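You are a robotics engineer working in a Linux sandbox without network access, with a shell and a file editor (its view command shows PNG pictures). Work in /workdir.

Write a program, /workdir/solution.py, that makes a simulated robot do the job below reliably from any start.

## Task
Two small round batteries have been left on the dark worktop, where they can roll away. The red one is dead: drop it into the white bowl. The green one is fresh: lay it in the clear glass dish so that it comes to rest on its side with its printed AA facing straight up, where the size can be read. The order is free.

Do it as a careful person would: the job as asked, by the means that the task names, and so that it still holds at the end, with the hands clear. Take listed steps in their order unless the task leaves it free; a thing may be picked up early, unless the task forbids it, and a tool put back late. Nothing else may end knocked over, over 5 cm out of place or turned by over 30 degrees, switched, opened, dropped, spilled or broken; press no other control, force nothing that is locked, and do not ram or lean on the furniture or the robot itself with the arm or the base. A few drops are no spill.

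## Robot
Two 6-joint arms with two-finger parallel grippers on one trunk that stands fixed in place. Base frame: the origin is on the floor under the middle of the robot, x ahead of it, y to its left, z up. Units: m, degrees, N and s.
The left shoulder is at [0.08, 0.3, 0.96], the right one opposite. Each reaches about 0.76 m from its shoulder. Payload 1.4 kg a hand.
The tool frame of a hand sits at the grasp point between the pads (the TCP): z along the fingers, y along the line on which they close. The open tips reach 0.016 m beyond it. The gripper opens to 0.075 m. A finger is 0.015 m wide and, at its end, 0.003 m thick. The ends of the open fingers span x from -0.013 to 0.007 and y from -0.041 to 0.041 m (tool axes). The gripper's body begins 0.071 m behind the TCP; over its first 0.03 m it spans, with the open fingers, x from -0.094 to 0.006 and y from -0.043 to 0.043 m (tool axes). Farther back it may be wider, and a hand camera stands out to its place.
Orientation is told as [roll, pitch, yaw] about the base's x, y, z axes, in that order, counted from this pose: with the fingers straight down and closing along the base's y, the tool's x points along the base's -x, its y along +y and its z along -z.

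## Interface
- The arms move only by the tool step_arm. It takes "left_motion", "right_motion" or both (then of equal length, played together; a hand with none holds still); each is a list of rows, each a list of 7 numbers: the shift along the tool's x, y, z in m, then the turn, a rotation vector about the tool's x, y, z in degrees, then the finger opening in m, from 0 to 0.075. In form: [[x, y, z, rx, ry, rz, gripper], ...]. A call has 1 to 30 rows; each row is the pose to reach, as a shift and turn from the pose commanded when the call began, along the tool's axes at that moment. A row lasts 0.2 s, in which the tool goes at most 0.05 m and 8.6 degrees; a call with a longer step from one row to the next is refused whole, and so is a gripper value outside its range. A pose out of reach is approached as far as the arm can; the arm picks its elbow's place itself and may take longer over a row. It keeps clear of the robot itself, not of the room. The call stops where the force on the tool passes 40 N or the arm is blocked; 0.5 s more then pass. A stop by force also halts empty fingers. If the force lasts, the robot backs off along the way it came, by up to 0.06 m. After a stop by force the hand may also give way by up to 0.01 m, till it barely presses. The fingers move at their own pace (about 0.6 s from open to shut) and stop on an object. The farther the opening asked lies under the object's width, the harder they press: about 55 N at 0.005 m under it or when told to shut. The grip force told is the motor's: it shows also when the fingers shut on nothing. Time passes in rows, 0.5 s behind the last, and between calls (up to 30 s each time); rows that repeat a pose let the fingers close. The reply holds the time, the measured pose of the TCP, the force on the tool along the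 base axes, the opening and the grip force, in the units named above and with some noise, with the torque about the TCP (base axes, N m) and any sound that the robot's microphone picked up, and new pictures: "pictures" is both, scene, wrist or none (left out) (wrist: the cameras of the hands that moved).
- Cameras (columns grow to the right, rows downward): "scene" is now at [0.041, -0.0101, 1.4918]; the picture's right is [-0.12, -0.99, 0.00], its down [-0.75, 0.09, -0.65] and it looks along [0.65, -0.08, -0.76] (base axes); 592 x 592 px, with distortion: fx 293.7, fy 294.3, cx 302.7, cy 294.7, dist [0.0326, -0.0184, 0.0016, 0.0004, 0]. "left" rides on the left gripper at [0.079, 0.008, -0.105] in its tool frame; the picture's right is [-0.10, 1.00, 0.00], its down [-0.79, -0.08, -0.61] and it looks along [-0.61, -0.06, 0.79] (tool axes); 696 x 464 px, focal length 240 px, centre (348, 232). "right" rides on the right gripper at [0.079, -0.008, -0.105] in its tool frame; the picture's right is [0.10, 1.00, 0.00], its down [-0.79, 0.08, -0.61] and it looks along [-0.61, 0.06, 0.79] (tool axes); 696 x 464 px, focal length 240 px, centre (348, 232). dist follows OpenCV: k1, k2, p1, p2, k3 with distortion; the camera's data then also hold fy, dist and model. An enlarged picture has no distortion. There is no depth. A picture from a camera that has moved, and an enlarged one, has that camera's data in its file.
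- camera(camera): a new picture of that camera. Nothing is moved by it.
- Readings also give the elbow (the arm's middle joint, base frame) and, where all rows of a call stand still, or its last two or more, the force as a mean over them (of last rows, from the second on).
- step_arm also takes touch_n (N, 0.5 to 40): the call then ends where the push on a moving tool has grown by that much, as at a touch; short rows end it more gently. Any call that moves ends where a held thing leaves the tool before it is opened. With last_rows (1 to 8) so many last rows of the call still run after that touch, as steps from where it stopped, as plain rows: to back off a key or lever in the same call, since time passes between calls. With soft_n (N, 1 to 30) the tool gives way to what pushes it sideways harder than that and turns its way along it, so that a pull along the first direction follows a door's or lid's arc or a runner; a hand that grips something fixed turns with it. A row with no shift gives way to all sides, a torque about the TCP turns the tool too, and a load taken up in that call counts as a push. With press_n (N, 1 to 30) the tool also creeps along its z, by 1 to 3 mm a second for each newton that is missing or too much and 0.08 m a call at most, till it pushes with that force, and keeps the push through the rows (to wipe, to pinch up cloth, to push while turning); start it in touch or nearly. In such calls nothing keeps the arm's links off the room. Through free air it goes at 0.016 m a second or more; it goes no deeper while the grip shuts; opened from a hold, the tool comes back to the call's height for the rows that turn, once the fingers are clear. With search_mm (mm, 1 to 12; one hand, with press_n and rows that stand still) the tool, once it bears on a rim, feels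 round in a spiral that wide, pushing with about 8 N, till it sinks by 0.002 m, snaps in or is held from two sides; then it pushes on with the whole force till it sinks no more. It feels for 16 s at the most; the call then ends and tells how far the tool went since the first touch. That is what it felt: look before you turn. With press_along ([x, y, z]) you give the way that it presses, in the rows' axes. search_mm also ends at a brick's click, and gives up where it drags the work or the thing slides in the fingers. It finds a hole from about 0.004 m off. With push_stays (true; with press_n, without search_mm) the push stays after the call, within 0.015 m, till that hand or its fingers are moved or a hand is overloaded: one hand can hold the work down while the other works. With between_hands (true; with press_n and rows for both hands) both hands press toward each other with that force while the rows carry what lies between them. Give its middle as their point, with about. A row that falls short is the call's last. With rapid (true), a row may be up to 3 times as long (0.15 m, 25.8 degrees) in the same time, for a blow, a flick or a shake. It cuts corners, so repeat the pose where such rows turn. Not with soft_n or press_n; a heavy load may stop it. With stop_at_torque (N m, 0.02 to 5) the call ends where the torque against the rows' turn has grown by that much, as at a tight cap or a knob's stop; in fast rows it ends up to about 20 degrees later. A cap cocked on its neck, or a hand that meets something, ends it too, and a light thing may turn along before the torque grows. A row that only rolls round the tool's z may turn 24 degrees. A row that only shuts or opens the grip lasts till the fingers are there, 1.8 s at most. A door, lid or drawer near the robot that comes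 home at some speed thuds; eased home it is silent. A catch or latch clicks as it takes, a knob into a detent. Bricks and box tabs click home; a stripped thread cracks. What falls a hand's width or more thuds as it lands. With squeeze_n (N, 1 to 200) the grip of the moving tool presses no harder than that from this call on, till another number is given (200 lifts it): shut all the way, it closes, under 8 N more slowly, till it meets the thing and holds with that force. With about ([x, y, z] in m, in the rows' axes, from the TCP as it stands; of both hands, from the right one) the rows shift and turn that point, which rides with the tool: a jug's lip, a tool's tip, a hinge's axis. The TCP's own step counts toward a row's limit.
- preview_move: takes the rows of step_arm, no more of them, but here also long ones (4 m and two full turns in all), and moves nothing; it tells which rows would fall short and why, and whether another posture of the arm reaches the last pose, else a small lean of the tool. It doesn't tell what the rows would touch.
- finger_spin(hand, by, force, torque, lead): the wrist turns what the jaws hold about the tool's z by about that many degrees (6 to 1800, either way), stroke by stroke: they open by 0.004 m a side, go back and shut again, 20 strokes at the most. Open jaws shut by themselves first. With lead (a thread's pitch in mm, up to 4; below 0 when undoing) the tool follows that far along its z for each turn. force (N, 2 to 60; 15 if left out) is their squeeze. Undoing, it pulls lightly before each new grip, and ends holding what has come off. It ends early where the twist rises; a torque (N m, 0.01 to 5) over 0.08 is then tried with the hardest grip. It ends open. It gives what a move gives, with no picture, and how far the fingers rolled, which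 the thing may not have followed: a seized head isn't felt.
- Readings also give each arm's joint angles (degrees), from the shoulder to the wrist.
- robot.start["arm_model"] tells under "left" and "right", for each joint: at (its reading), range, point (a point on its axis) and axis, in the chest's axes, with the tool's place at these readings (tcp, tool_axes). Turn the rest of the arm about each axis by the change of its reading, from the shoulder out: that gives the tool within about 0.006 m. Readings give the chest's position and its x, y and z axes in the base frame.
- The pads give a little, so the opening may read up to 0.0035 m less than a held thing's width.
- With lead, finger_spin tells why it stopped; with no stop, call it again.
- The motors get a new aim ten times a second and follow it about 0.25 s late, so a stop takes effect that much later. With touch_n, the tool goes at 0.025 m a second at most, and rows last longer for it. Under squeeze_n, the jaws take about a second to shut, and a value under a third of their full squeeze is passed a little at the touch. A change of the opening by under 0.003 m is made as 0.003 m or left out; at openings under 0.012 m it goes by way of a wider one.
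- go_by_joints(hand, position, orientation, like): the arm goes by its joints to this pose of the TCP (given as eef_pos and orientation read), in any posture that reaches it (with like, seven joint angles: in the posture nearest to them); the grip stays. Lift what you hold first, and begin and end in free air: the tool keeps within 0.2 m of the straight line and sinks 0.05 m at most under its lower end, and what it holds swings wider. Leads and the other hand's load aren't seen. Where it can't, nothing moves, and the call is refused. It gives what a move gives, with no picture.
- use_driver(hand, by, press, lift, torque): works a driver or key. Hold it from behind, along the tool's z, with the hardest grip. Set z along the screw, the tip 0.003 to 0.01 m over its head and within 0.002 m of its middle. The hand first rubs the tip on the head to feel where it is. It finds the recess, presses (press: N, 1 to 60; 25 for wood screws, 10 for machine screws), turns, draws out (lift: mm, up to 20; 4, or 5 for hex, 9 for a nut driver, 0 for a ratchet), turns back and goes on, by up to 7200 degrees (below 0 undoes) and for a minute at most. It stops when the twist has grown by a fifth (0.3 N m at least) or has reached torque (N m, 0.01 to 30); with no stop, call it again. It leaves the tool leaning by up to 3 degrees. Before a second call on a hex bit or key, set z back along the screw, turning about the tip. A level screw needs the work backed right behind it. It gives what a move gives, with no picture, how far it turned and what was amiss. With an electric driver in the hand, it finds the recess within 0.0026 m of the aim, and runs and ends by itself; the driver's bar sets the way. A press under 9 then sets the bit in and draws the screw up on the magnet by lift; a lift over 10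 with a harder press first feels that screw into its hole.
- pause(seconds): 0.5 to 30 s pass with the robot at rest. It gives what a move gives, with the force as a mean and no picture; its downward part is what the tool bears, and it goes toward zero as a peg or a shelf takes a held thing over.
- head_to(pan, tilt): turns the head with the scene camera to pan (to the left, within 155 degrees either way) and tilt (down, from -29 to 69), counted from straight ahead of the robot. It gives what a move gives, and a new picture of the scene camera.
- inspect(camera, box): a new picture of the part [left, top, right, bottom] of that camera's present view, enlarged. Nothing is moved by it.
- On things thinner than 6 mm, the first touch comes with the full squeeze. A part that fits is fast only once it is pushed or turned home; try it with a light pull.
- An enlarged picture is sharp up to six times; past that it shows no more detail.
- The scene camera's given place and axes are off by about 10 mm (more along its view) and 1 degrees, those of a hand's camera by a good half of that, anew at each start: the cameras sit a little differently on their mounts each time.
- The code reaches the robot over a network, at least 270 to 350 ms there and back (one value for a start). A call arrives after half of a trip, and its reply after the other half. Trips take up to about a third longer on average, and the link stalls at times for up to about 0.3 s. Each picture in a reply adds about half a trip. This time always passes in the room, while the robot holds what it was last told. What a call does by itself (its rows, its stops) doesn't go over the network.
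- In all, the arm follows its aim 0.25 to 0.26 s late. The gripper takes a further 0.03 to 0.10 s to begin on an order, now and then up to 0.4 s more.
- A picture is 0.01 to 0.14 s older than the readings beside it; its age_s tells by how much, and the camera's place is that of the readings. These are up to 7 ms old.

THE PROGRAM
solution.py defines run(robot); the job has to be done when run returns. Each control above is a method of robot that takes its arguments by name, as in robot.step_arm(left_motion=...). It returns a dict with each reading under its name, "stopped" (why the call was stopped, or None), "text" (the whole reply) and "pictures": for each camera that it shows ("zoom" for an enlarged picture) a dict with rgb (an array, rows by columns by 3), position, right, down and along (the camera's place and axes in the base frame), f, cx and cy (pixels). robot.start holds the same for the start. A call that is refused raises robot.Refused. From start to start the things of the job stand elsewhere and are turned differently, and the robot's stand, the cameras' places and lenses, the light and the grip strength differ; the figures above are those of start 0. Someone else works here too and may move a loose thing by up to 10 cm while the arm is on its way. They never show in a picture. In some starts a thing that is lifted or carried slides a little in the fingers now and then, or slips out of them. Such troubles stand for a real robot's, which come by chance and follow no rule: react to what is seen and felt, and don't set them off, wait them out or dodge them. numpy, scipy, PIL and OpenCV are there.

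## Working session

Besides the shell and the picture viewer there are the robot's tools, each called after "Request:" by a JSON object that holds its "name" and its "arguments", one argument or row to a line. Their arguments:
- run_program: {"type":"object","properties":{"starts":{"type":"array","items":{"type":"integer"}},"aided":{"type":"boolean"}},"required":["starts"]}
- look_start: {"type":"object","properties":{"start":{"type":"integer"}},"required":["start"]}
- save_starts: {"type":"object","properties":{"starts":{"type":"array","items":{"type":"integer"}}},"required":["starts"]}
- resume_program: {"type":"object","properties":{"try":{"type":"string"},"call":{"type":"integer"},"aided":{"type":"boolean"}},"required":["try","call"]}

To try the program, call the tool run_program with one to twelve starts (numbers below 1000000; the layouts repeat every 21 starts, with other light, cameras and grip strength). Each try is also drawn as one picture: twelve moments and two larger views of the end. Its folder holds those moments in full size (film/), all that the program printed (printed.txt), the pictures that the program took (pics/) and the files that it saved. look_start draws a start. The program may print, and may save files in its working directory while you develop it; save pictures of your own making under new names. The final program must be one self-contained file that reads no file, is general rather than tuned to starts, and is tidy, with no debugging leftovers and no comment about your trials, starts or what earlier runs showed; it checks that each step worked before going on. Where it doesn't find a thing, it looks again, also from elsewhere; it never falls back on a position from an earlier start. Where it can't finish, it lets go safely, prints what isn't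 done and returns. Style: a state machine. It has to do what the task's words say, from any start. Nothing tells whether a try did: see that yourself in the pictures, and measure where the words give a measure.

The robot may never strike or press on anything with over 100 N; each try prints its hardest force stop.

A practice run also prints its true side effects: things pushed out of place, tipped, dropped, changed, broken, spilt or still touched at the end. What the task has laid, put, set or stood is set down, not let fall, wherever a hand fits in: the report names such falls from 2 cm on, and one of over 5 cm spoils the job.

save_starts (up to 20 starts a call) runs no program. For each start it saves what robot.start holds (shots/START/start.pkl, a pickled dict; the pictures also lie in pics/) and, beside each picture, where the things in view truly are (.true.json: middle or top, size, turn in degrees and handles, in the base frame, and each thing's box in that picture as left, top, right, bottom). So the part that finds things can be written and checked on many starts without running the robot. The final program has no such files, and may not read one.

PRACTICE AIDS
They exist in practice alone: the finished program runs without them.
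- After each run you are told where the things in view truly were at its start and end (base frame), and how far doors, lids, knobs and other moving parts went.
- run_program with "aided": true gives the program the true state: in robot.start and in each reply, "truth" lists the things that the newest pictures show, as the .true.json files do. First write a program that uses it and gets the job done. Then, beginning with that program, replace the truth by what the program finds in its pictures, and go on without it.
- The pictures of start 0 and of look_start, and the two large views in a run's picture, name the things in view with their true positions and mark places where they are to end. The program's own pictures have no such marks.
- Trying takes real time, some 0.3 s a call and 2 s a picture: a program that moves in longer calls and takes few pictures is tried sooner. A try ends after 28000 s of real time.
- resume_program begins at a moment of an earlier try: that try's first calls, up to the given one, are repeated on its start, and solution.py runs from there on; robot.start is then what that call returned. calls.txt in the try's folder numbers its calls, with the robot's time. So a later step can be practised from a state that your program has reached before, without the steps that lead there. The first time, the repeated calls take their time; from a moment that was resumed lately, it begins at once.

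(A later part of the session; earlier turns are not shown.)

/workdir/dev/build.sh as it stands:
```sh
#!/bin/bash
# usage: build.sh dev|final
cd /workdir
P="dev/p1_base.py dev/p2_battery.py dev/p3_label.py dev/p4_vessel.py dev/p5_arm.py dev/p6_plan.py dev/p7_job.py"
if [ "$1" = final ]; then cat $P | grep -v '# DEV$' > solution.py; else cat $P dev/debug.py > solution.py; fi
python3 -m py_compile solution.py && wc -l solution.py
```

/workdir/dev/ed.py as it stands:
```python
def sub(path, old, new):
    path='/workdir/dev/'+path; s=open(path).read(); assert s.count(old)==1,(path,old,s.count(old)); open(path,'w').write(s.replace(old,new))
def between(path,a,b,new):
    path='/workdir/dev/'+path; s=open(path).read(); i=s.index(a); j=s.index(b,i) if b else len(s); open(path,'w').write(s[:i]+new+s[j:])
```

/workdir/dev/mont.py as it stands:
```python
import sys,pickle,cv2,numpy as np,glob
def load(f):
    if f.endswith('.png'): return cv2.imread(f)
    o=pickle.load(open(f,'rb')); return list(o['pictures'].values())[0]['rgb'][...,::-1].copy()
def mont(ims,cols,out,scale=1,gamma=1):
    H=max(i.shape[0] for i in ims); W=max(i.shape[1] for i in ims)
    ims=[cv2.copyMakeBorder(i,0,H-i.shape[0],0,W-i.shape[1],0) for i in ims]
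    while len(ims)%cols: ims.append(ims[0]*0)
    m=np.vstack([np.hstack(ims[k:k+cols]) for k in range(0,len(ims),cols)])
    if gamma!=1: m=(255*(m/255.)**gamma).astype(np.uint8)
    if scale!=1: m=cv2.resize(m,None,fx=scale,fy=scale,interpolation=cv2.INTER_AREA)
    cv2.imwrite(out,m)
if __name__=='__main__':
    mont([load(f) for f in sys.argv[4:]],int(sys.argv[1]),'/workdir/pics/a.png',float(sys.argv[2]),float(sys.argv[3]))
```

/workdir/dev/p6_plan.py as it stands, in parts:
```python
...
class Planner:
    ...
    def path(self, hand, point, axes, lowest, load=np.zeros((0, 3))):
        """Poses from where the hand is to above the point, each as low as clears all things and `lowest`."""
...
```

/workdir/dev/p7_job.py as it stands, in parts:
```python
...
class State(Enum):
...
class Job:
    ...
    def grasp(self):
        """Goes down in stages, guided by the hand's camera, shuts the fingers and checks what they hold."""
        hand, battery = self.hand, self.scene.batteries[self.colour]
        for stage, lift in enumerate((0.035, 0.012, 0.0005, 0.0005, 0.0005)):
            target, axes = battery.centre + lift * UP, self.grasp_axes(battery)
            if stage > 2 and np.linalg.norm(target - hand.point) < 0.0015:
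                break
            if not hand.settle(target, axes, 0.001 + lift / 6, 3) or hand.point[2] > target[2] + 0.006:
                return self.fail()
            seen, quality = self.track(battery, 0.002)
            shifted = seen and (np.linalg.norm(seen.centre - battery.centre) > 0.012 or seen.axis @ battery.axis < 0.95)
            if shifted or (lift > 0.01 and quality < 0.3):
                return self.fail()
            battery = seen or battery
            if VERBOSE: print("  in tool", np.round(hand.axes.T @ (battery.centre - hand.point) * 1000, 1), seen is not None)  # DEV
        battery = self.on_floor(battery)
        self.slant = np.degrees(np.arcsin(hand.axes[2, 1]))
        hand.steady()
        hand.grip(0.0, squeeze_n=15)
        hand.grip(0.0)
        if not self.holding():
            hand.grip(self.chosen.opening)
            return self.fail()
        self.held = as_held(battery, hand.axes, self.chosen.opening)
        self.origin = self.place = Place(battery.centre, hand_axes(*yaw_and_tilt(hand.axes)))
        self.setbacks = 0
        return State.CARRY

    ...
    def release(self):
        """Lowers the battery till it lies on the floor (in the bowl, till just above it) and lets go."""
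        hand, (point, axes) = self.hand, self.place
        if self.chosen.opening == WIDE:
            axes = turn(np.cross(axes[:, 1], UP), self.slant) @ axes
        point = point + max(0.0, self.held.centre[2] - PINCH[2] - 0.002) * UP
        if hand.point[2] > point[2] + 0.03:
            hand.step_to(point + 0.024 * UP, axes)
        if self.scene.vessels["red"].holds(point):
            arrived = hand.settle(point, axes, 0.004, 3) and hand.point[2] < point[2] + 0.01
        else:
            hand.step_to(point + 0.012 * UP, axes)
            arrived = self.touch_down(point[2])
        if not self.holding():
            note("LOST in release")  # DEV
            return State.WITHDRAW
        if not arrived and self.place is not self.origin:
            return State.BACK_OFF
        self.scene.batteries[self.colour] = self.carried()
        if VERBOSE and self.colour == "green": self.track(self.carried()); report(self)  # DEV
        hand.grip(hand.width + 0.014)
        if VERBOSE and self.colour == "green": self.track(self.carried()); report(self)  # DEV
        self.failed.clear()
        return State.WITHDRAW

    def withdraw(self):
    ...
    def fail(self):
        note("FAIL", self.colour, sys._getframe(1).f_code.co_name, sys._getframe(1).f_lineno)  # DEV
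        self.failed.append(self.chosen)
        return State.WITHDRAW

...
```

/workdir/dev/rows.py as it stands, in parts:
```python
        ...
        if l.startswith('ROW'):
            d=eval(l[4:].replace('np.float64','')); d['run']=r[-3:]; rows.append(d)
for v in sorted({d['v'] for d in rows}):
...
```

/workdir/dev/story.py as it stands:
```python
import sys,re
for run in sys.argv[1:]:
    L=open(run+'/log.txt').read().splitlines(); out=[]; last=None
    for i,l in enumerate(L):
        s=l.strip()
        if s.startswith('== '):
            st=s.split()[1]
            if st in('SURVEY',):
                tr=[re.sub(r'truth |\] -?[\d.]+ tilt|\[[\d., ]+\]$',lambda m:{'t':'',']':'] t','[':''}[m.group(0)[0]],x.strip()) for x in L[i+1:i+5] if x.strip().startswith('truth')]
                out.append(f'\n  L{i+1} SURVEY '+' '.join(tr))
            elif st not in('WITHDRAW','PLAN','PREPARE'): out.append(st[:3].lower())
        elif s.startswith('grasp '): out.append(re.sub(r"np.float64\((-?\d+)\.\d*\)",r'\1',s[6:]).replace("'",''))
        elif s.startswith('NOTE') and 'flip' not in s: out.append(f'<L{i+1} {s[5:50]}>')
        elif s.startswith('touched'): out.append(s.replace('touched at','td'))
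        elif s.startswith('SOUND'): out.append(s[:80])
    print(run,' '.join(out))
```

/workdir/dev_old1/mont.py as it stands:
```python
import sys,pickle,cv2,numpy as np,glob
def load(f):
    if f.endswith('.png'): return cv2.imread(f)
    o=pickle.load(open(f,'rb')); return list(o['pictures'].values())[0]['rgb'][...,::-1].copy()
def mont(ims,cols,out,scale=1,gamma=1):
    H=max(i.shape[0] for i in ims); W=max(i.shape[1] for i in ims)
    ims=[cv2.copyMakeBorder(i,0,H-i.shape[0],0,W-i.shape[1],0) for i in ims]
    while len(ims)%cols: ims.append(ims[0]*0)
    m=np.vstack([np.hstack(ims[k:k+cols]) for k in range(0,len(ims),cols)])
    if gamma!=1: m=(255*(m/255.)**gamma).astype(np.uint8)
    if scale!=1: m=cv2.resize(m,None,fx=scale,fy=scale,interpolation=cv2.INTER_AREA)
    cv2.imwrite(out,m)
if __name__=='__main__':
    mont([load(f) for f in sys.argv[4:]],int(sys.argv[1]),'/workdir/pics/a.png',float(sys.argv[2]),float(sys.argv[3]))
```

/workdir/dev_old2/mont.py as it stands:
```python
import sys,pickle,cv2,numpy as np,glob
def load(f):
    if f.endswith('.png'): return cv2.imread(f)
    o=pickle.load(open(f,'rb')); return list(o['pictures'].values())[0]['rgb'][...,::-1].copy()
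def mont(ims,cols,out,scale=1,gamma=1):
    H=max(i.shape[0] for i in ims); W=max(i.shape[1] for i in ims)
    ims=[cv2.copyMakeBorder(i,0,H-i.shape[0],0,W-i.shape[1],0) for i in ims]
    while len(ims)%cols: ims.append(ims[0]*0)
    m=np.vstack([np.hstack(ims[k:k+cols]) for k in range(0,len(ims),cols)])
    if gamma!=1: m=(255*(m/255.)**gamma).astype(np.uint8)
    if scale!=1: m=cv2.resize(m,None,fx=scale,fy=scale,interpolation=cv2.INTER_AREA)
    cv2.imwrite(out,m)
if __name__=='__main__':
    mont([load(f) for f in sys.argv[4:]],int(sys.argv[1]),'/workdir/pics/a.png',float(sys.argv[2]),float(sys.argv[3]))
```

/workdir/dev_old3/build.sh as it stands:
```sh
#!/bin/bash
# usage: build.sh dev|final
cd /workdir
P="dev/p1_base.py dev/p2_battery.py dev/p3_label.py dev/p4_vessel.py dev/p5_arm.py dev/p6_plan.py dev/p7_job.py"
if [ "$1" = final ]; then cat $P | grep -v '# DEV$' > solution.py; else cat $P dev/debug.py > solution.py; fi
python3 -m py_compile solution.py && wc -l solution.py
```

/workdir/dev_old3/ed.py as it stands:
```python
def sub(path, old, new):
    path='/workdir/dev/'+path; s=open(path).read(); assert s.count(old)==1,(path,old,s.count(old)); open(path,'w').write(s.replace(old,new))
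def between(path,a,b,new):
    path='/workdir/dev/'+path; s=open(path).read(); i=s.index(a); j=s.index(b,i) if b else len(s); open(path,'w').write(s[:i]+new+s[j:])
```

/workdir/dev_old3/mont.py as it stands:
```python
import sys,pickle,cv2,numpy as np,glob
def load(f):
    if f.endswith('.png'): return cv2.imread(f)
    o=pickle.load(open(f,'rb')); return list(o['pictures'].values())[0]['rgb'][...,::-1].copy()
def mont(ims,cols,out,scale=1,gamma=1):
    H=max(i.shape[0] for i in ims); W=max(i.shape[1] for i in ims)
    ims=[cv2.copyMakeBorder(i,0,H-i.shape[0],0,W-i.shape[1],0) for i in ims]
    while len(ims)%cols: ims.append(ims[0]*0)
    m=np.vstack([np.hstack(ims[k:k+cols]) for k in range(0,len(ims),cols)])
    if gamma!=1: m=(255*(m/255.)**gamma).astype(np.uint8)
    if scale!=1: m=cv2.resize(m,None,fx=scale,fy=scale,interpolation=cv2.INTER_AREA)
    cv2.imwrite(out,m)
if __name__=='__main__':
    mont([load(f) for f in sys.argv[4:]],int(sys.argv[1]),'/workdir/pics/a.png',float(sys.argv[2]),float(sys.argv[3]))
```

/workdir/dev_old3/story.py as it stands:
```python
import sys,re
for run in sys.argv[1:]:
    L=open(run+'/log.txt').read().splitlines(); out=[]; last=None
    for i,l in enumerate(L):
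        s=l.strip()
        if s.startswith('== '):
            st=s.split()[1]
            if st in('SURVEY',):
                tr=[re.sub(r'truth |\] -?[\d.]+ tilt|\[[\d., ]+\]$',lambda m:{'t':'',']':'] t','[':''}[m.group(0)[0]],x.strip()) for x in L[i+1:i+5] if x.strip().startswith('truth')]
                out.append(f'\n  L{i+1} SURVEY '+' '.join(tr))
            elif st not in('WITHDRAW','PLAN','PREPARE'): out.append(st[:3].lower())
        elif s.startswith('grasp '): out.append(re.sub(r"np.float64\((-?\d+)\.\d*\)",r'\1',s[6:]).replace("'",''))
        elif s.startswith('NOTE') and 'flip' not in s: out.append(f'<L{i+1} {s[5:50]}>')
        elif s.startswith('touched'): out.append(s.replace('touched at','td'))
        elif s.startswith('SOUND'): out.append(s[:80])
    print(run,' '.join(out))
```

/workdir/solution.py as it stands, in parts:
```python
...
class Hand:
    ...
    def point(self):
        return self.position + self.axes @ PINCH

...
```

```bash
cd /workdir; p=runs/019_start223/pics; q=runs/019_start221/pics; python3 dev/mont.py 4 0.46 0.6 $p/036_zoom.png $p/045_zoom.png $p/055_zoom.png $p/062_scene.png $p/068_zoom.png $p/073_zoom.png $p/076_zoom.png $p/080_zoom.png $q/097_zoom.png $q/104_zoom.png $q/106_scene.png $q/114_zoom.png
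```

```text
(no output)
```

View /workdir/pics/a.png

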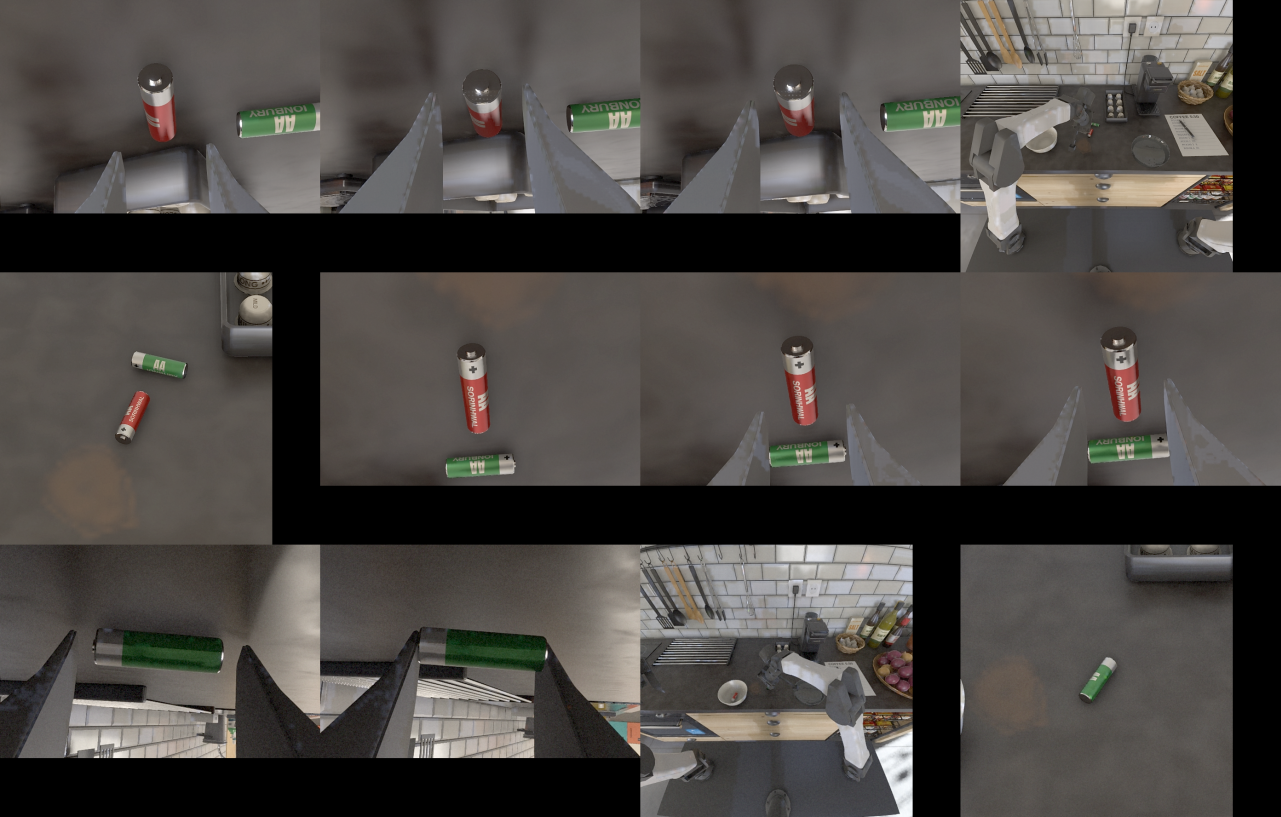

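```bash
cd /workdir; cat > /tmp/e.py <<'E'
import sys; sys.path.insert(0,'/workdir/dev')
from ed import *
sub('p7_job.py','(0.035, 0.012, 0.0005, 0.0005, 0.0005)','(0.035, 0.012, 0.004, 0.0005, 0.0005)')
E
python3 /tmp/e.py; dev/build.sh dev
```

```text
1386 solution.py
```

Request:
{"name": "run_program", "arguments": {
  "starts": [223,224,229],
  "aided": true
}}

```text
start 223: the program ran to its end; ended at 319 s after 144 calls; force stops 0; side effects: none; picture: runs/020_start223/film.png
truly, at the start (base frame, m): aa battery middle [0.561, 0.032, 0.912], turned -107.0 degrees; glass dish top [0.381, -0.219, 0.91], turned 135.0 degrees; aa battery middle [0.514, -0.022, 0.912], turned -20.0 degrees; bowl top [0.435, 0.271, 0.912], turned -33.0 degrees; white breakfast bowl middle [0.435, 0.271, 0.936], turned -33.0 degrees; glass dish middle [0.381, -0.219, 0.928], turned 135.0 degrees; coffee tally sheet middle [0.51, -0.475, 0.905], its own corners [[0.371, -0.375, 0.905], [0.379, -0.585, 0.905], [0.649, -0.575, 0.905], [0.641, -0.365, 0.906]], 100% lying open; red onion middle [0.447, -0.667, 0.963], turned -50.0 degrees; pen middle [0.528, -0.449, 0.909], turned -165.0 degrees; red onion middle [0.414, -0.712, 0.947], turned 155.0 degrees; red onion middle [0.413, -0.759, 0.986], turned -152.0 degrees; yellow onion middle [0.514, -0.669, 0.946], turned -81.0 degrees; red onion middle [0.475, -0.708, 0.938], turned -7.0 degrees; red onion middle [0.476, -0.744, 0.985], turned 141.0 degrees; yellow onion middle [0.392, -0.79, 0.939], turned -176.0 degrees; red onion middle [0.448, -0.759, 0.937], turned -118.0 degrees
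truly, at the end (base frame, m): aa battery middle [0.381, -0.213, 0.917], turned -91.0 degrees; glass dish top [0.381, -0.219, 0.91], turned 135.0 degrees; aa battery middle [0.429, 0.271, 0.919], turned 2.0 degrees; bowl top [0.435, 0.271, 0.912], turned -33.0 degrees; glass dish middle [0.381, -0.219, 0.928], turned 135.0 degrees; coffee tally sheet middle [0.51, -0.475, 0.905], its own corners [[0.371, -0.375, 0.905], [0.379, -0.585, 0.905], [0.649, -0.575, 0.905], [0.641, -0.365, 0.906]], 100% lying open; white breakfast bowl middle [0.435, 0.271, 0.936], turned -33.0 degrees; red onion middle [0.447, -0.667, 0.963], turned -50.0 degrees; pen middle [0.528, -0.449, 0.909], turned -165.0 degrees; oven temperature dial middle [0.319, 0.63, 0.805], turned to -0.0 degrees (shut 0.0, open 260.0); red onion middle [0.414, -0.712, 0.947], turned 155.0 degrees; yellow onion middle [0.514, -0.669, 0.946], turned -81.0 degrees; red onion middle [0.476, -0.744, 0.985], turned 141.0 degrees; yellow onion middle [0.392, -0.79, 0.939], turned -176.0 degrees; red onion middle [0.54, -0.739, 0.986], turned -103.0 degrees; yellow onion middle [0.547, -0.712, 0.936], turned -88.0 degrees
truly, parts that move: oven temperature dial turns from 0 (shut) to 260 (open) degrees: -0 at the start, -0 to -0 on the way, -0 at the end; pod chamber lid turns from 0 (shut) to 85 (open) degrees: -0 at the start, -0 to -0 on the way, -0 at the end; small cup key slides from 0 (shut) to 3 (open) mm: -0 at the start, -0 to -0 on the way, -0 at the end; cutlery drawer slides from 0 (shut) to 440 (open) mm: 0 at the start, 0 to 0 on the way, 0 at the end
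calls 144 plans 5 done True True roll 6.0 []

start 224: the program ran to its end; ended at 518 s after 237 calls; force stops 0; side effects: none; picture: runs/020_start224/film.png
truly, at the start (base frame, m): aa battery middle [0.517, -0.068, 0.912], turned -45.0 degrees; glass dish top [0.602, -0.292, 0.91], turned -7.0 degrees; aa battery middle [0.588, -0.081, 0.912], turned 18.0 degrees; bowl top [0.572, 0.135, 0.912], turned -82.0 degrees; glass dish middle [0.602, -0.292, 0.928], turned -7.0 degrees; white breakfast bowl middle [0.572, 0.135, 0.936], turned -82.0 degrees; oven temperature dial middle [0.469, 0.53, 0.805], turned to -0.0 degrees (shut 0.0, open 260.0); pen middle [0.678, -0.549, 0.909], turned -165.0 degrees; coffee tally sheet middle [0.66, -0.575, 0.905], its own corners [[0.521, -0.475, 0.905], [0.529, -0.685, 0.905], [0.799, -0.675, 0.905], [0.791, -0.465, 0.906]], 100% lying open; mild coffee pod middle [0.767, -0.212, 0.922], turned 176.0 degrees; cutlery drawer middle [0.718, -0.115, 0.792], slid to 0.0 (shut 0.0, open 0.44); mild coffee pod middle [0.766, -0.157, 0.922], turned 178.0 degrees; drip grid middle [0.823, -0.375, 0.925], turned -90.0 degrees; long coffee pod middle [0.824, -0.212, 0.922], turned 178.0 degrees
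truly, at the end (base frame, m): aa battery middle [0.629, -0.283, 0.917], turned -89.0 degrees; glass dish top [0.602, -0.292, 0.91], turned -7.0 degrees; aa battery middle [0.572, 0.132, 0.919], turned 78.0 degrees; bowl top [0.572, 0.135, 0.912], turned -82.0 degrees; oven temperature dial middle [0.469, 0.53, 0.805], turned to -0.0 degrees (shut 0.0, open 260.0); glass dish middle [0.602, -0.292, 0.928], turned -7.0 degrees
truly, parts that move: oven temperature dial turns from 0 (shut) to 260 (open) degrees: -0 at the start, -0 to -0 on the way, -0 at the end; cutlery drawer slides from 0 (shut) to 440 (open) mm: 0 at the start, 0 to 0 on the way, 0 at the end; pod chamber lid turns from 0 (shut) to 85 (open) degrees: -0 at the start, -0 to -0 on the way, -0 at the end; pan drawer slides from 0 (shut) to 440 (open) mm: 0 at the start, 0 to 0 on the way, 0 at the end; small cup key slides from 0 (shut) to 3 (open) mm: -0 at the start, -0 to -0 on the way, -0 at the end; large cup key slides from 0 (shut) to 3 (open) mm: -0 at the start, -0 to -0 on the way, -0 at the end
calls 237 plans 7 done True True roll 6.4 ['loose [ 5.1 -0.1  5.8]']

start 229: the program ran to its end; ended at 391 s after 168 calls; force stops 0; side effects: none; picture: runs/020_start229/film.png
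truly, at the start (base frame, m): aa battery middle [0.429, 0.061, 0.912], turned 172.0 degrees; glass dish top [0.467, -0.208, 0.91], turned 120.0 degrees; aa battery middle [0.567, 0.18, 0.912], turned 101.0 degrees; bowl top [0.48, 0.318, 0.912], turned 108.0 degrees; white breakfast bowl middle [0.48, 0.318, 0.936], turned 108.0 degrees; glass dish middle [0.467, -0.208, 0.928], turned 120.0 degrees; coffee tally sheet middle [0.56, -0.425, 0.905], its own corners [[0.421, -0.325, 0.905], [0.429, -0.535, 0.905], [0.699, -0.525, 0.905], [0.691, -0.315, 0.906]], 100% lying open; pen middle [0.578, -0.399, 0.909], turned -165.0 degrees; red onion middle [0.497, -0.617, 0.963], turned -50.0 degrees; yellow onion middle [0.564, -0.619, 0.946], turned -81.0 degrees; red onion middle [0.525, -0.658, 0.938], turned -7.0 degrees; snack bar middle [0.445, -0.62, 0.629], turned -88.0 degrees; red onion middle [0.463, -0.709, 0.986], turned -152.0 degrees; oven temperature dial middle [0.369, 0.68, 0.805], turned to -0.0 degrees (shut 0.0, open 260.0); red onion middle [0.498, -0.709, 0.937], turned -118.0 degrees; snack bar middle [0.445, -0.619, 0.609], turned -90.0 degrees
truly, at the end (base frame, m): aa battery middle [0.455, -0.189, 0.917], turned -90.0 degrees; glass dish top [0.467, -0.208, 0.91], turned 120.0 degrees; aa battery middle [0.487, 0.323, 0.919], turned 92.0 degrees; bowl top [0.48, 0.318, 0.912], turned 108.0 degrees; white breakfast bowl middle [0.48, 0.318, 0.936], turned 108.0 degrees; red onion middle [0.497, -0.617, 0.963], turned -50.0 degrees; red onion middle [0.464, -0.662, 0.947], turned 155.0 degrees; glass dish middle [0.467, -0.208, 0.928], turned 120.0 degrees; coffee tally sheet middle [0.56, -0.425, 0.905], its own corners [[0.421, -0.325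, 0.905], [0.429, -0.535, 0.905], [0.699, -0.525, 0.905], [0.691, -0.315, 0.906]], 100% lying open; red onion middle [0.463, -0.709, 0.986], turned -152.0 degrees; pen middle [0.578, -0.399, 0.909], turned -165.0 degrees; oven temperature dial middle [0.369, 0.68, 0.805], turned to -0.0 degrees (shut 0.0, open 260.0); red onion middle [0.525, -0.658, 0.938], turned -7.0 degrees; yellow onion middle [0.564, -0.619, 0.946], turned -81.0 degrees; red onion middle [0.526, -0.694, 0.985], turned 141.0 degrees; yellow onion middle [0.442, -0.74, 0.939], turned -176.0 degrees
truly, parts that move: oven temperature dial turns from 0 (shut) to 260 (open) degrees: -0 at the start, -0 to -0 on the way, -0 at the end; pod chamber lid turns from 0 (shut) to 85 (open) degrees: -0 at the start, -0 to -0 on the way, -0 at the end; cutlery drawer slides from 0 (shut) to 440 (open) mm: 0 at the start, 0 to 0 on the way, 0 at the end
calls 168 plans 7 done True True roll 4.4 ['FAIL red grasp 1083', 'STOP stopped in row 12 (left hand): the held thing left the tool; the commanded pose is now the measured one []', 'LOST in carry', 'loose [ 1.2 -0.1  6.6]', 'loose [ 1.  -0.1  6.9]']
```

```bash
cd /workdir; python3 dev/story.py runs/020_* | cut -c1-260
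```

```text
runs/020_start223 
  L16 SURVEY [0.561, 0.032, 0.912] t 0  [0.514, -0.022, 0.912] t 0  (left, 0, 33, 0.036) 0.52 37 app 
  L56 SURVEY [0.561, 0.032, 0.912] t 0  [0.514, -0.022, 0.912] t 0  (left, 0, 33, 0.036) 0.51 38 app gra car rel 
  L150 SURVEY [0.561, 0.032, 0.912] t 0  [0.429, 0.271, 0.919] t 81  (left, 90, 28, 0.068) 1.4 46 app gra car rel td 3.9 2 
  L281 SURVEY [0.498, 0.042, 0.912] t 13  [0.429, 0.271, 0.919] t 81  (right, 90, 38, 0.068) 0.29 45 app gra car rel td -6.7 2 
  L434 SURVEY [0.381, -0.213, 0.917] t 39  [0.429, 0.271, 0.919] t 81  fin
runs/020_start224 
  L16 SURVEY [0.517, -0.068, 0.912] t 0  [0.588, -0.081, 0.912] t 0  (right, 0, 36, 0.036) 4.45 10 app gra car rel td 4.2 2 
  L120 SURVEY [0.517, -0.068, 0.912] t 0  [0.541, 0.012, 0.912] t 9  (right, 0, 38, 0.036) 4.43 11 app gra car rel td -0.5 2 
  L215 SURVEY [0.517, -0.068, 0.912] t 0  [0.541, 0.01, 0.912] t 38  (left, -90, 36, 0.068) 3.02 10 app gra car rel 
  L312 SURVEY [0.517, -0.068, 0.912] t 0  [0.572, 0.132, 0.919] t 34  (right, 90, 36, 0.068) 2.52 17 app gra car rel td -1.4 2 
  L439 SURVEY [0.543, -0.105, 0.912] t 13  [0.572, 0.132, 0.919] t 34  (right, 90, 43, 0.068) 1.71 17 app gra car <L547 loose [ 5.1 -0.1  5.8]> rel td -2.3 2 
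  L584 SURVEY [0.54, -0.147, 0.912] t 39  [0.572, 0.132, 0.919] t 34  (right, 90, 30, 0.068) 0.31 18 app gra car rel td 1.2 2 
  L704 SURVEY [0.629, -0.283, 0.917] t 39  [0.572, 0.132, 0.919] t 34  fin
runs/020_start229 
  L16 SURVEY [0.429, 0.061, 0.912] t 0  [0.567, 0.18, 0.912] t 0  (left, -90, 25, 0.068) 0.42 24 app 
  L56 SURVEY [0.429, 0.061, 0.912] t 0  [0.567, 0.18, 0.912] t 0  (left, -90, 20, 0.068) 0.41 27 app gra <L101 FAIL red grasp 1083> 
  L108 SURVEY [0.429, 0.061, 0.912] t 0  [0.567, 0.18, 0.912] t 0  (left, -90, 30, 0.068) 0.43 27 app gra car rel 
  L209 SURVEY [0.429, 0.061, 0.912] t 0  [0.487, 0.323, 0.919] t 14  (left, 90, 25, 0.068) 1.49 35 app gra car <L319 STOP stopped in row 12 (left hand): the held > <L323 LOST in carry> 
  L331 SURVEY [0.481, 0.081, 0.912] t 5  (right, 90, 41, 0.068) 0.5 34 app 
  L370 SURVEY [0.481, 0.081, 0.912] t 5  [0.487, 0.323, 0.919] t 14  (right, 90, 41, 0.068) 0.51 34 app gra car <L478 loose [ 1.2 -0.1  6.6]> <L489 loose [ 1.  -0.1  6.9]> rel td -6.0 2 
  L533 SURVEY [0.455, -0.189, 0.917] t 39  [0.487, 0.323, 0.919] t 14  fin
```

```bash
cd /workdir; f(){ sed -n "$2" $1/log.txt | grep -v "^      t[rv]\|label\|#" | sed -E 's/ q \[[^]]*\]//; s/lag \[[^]]*\] play \[[^]]*\]//; s/ +/ /g; s/np.float64//' | cut -c1-120; }; f runs/020_start229 '72,101p'; echo; f runs/020_start224 '16,235p' | grep "grasp\|place\|offset\|fit red.*scene\|vessel\|SURV"
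```

```text
 grasp ('left', -90, (20.571428571428573), 0.068) 0.41 27
== APPROACH red
 l 73.7 25 [586. 174.1 995.7] [-3.8, 2.3, -1.9] 0.0681
 vessel white bowl [0.506 0.31 ] 0.5 old 0.49
 vessel glass dish [ 0.472 -0.21 ] 0.56 old 0.56
 fit red [587.5 170.6 910.4] 99.3 0.039 0.96 False caps 3.53
 offset left [ 0.019 -0.01 0.002]
 offset left [ 0.019 -0.01 0.002]
== GRASP red
 l 79.6 14 [584.7 173.4 944.2] [-5.1, 3.1, -1.4] 0.0681
 fit red [586.3 170. 913.3] 98.5 0.026 0.96 False caps 3.8
 in tool [10.4 -4.8 29.6] True
 l 82.4 5 [588.1 169.7 922.6] [4.8, -1.3, 0.1] 0.0681
 l 84.0 3 [582.6 171.2 924. ] [7.1, -2.3, 2.8] 0.0681
 l 85.5 3 [588.8 169.2 931.4] [-3.3, 1.1, 0.0] 0.0681
NOTE FAIL red grasp 1083

== SURVEY None
 vessel white bowl [0.572 0.132] 0.95 old None
 vessel glass dish [ 0.602 -0.302] 0.51 old None
 grasp ('right', 0, (36.0), 0.036) 4.45 10
 vessel white bowl [0.572 0.132] 0.94 old 0.94
 vessel glass dish [ 0.492 -0.24 ] 0.17 old 0.01
 offset right [ 0. 0. -0.011]
 offset right [-0.001 -0.012 -0.011]
 offset right [-0.001 -0.012 -0.007]
 place [0.54 0. 0.912] [75. 36.] 4.39 roll -0.2
 vessel white bowl [0.572 0.132] 0.94 old 0.94
 vessel glass dish [ 0.614 -0.366] 0.2 old 0.0
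 place [0.54 0. 0.912] [75. 36.] 4.36 roll -0.2
 vessel white bowl [0.572 0.132] 0.93 old 0.93
 vessel glass dish [ 0.652 -0.34 ] 0.25 old 0.25
 place [0.54 0. 0.912] [75. 36.] 4.34 roll -0.2
== SURVEY red
 vessel white bowl [0.572 0.132] 0.94 old 0.94
 vessel glass dish [ 0.602 -0.302] 0.47 old 0.47
 grasp ('right', 0, (38.57142857142858), 0.036) 4.43 11
 vessel white bowl [0.572 0.132] 0.95 old 0.95
 vessel glass dish [ 0.652 -0.404] 0.14 old 0.05
 offset right [-0.001 -0.012 -0.014]
 offset right [-0.003 -0.009 -0.014]
 offset right [-0.003 -0.009 -0.009]
 place [0.54 0. 0.912] [75. 38.6] 4.3 roll 0.2
== SURVEY red
 vessel white bowl [0.572 0.132] 0.94 old 0.94
 vessel glass dish [ 0.602 -0.302] 0.51 old 0.51
 grasp ('left', -90, (36.0), 0.068) 3.02 10
```

```bash
cd /workdir; cat > /tmp/e.py <<'E'
import sys; sys.path.insert(0,'/workdir/dev')
from ed import *
sub('p7_job.py','hand.point[2] > target[2] + 0.006:','hand.point[2] > target[2] + 0.006 + lift / 2:')
sub('p7_job.py','''        self.failed.clear()
        return State.WITHDRAW
''','''        turned = Rotation.from_matrix(self.place.axes @ self.origin.axes.T).magnitude()
        if np.linalg.norm(self.place.point - self.origin.point) < 0.025 and np.degrees(turned) < 10:
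            return self.fail()
        self.failed.clear()
        return State.WITHDRAW
''')
sub('p7_job.py','''        """Lowers the battery till it lies on the floor (in the bowl, till just above it) and lets go."""
''','''        """Lowers the battery till it lies on the floor (in the bowl, till just above it) and lets go.

        A grasp that ends with the battery lying much as it lay before counts as failed.
        """
''')
E
python3 /tmp/e.py; dev/build.sh final; awk 'length>120' solution.py; cp solution.py /tmp/final_v3.py
```

```text
1334 solution.py
```

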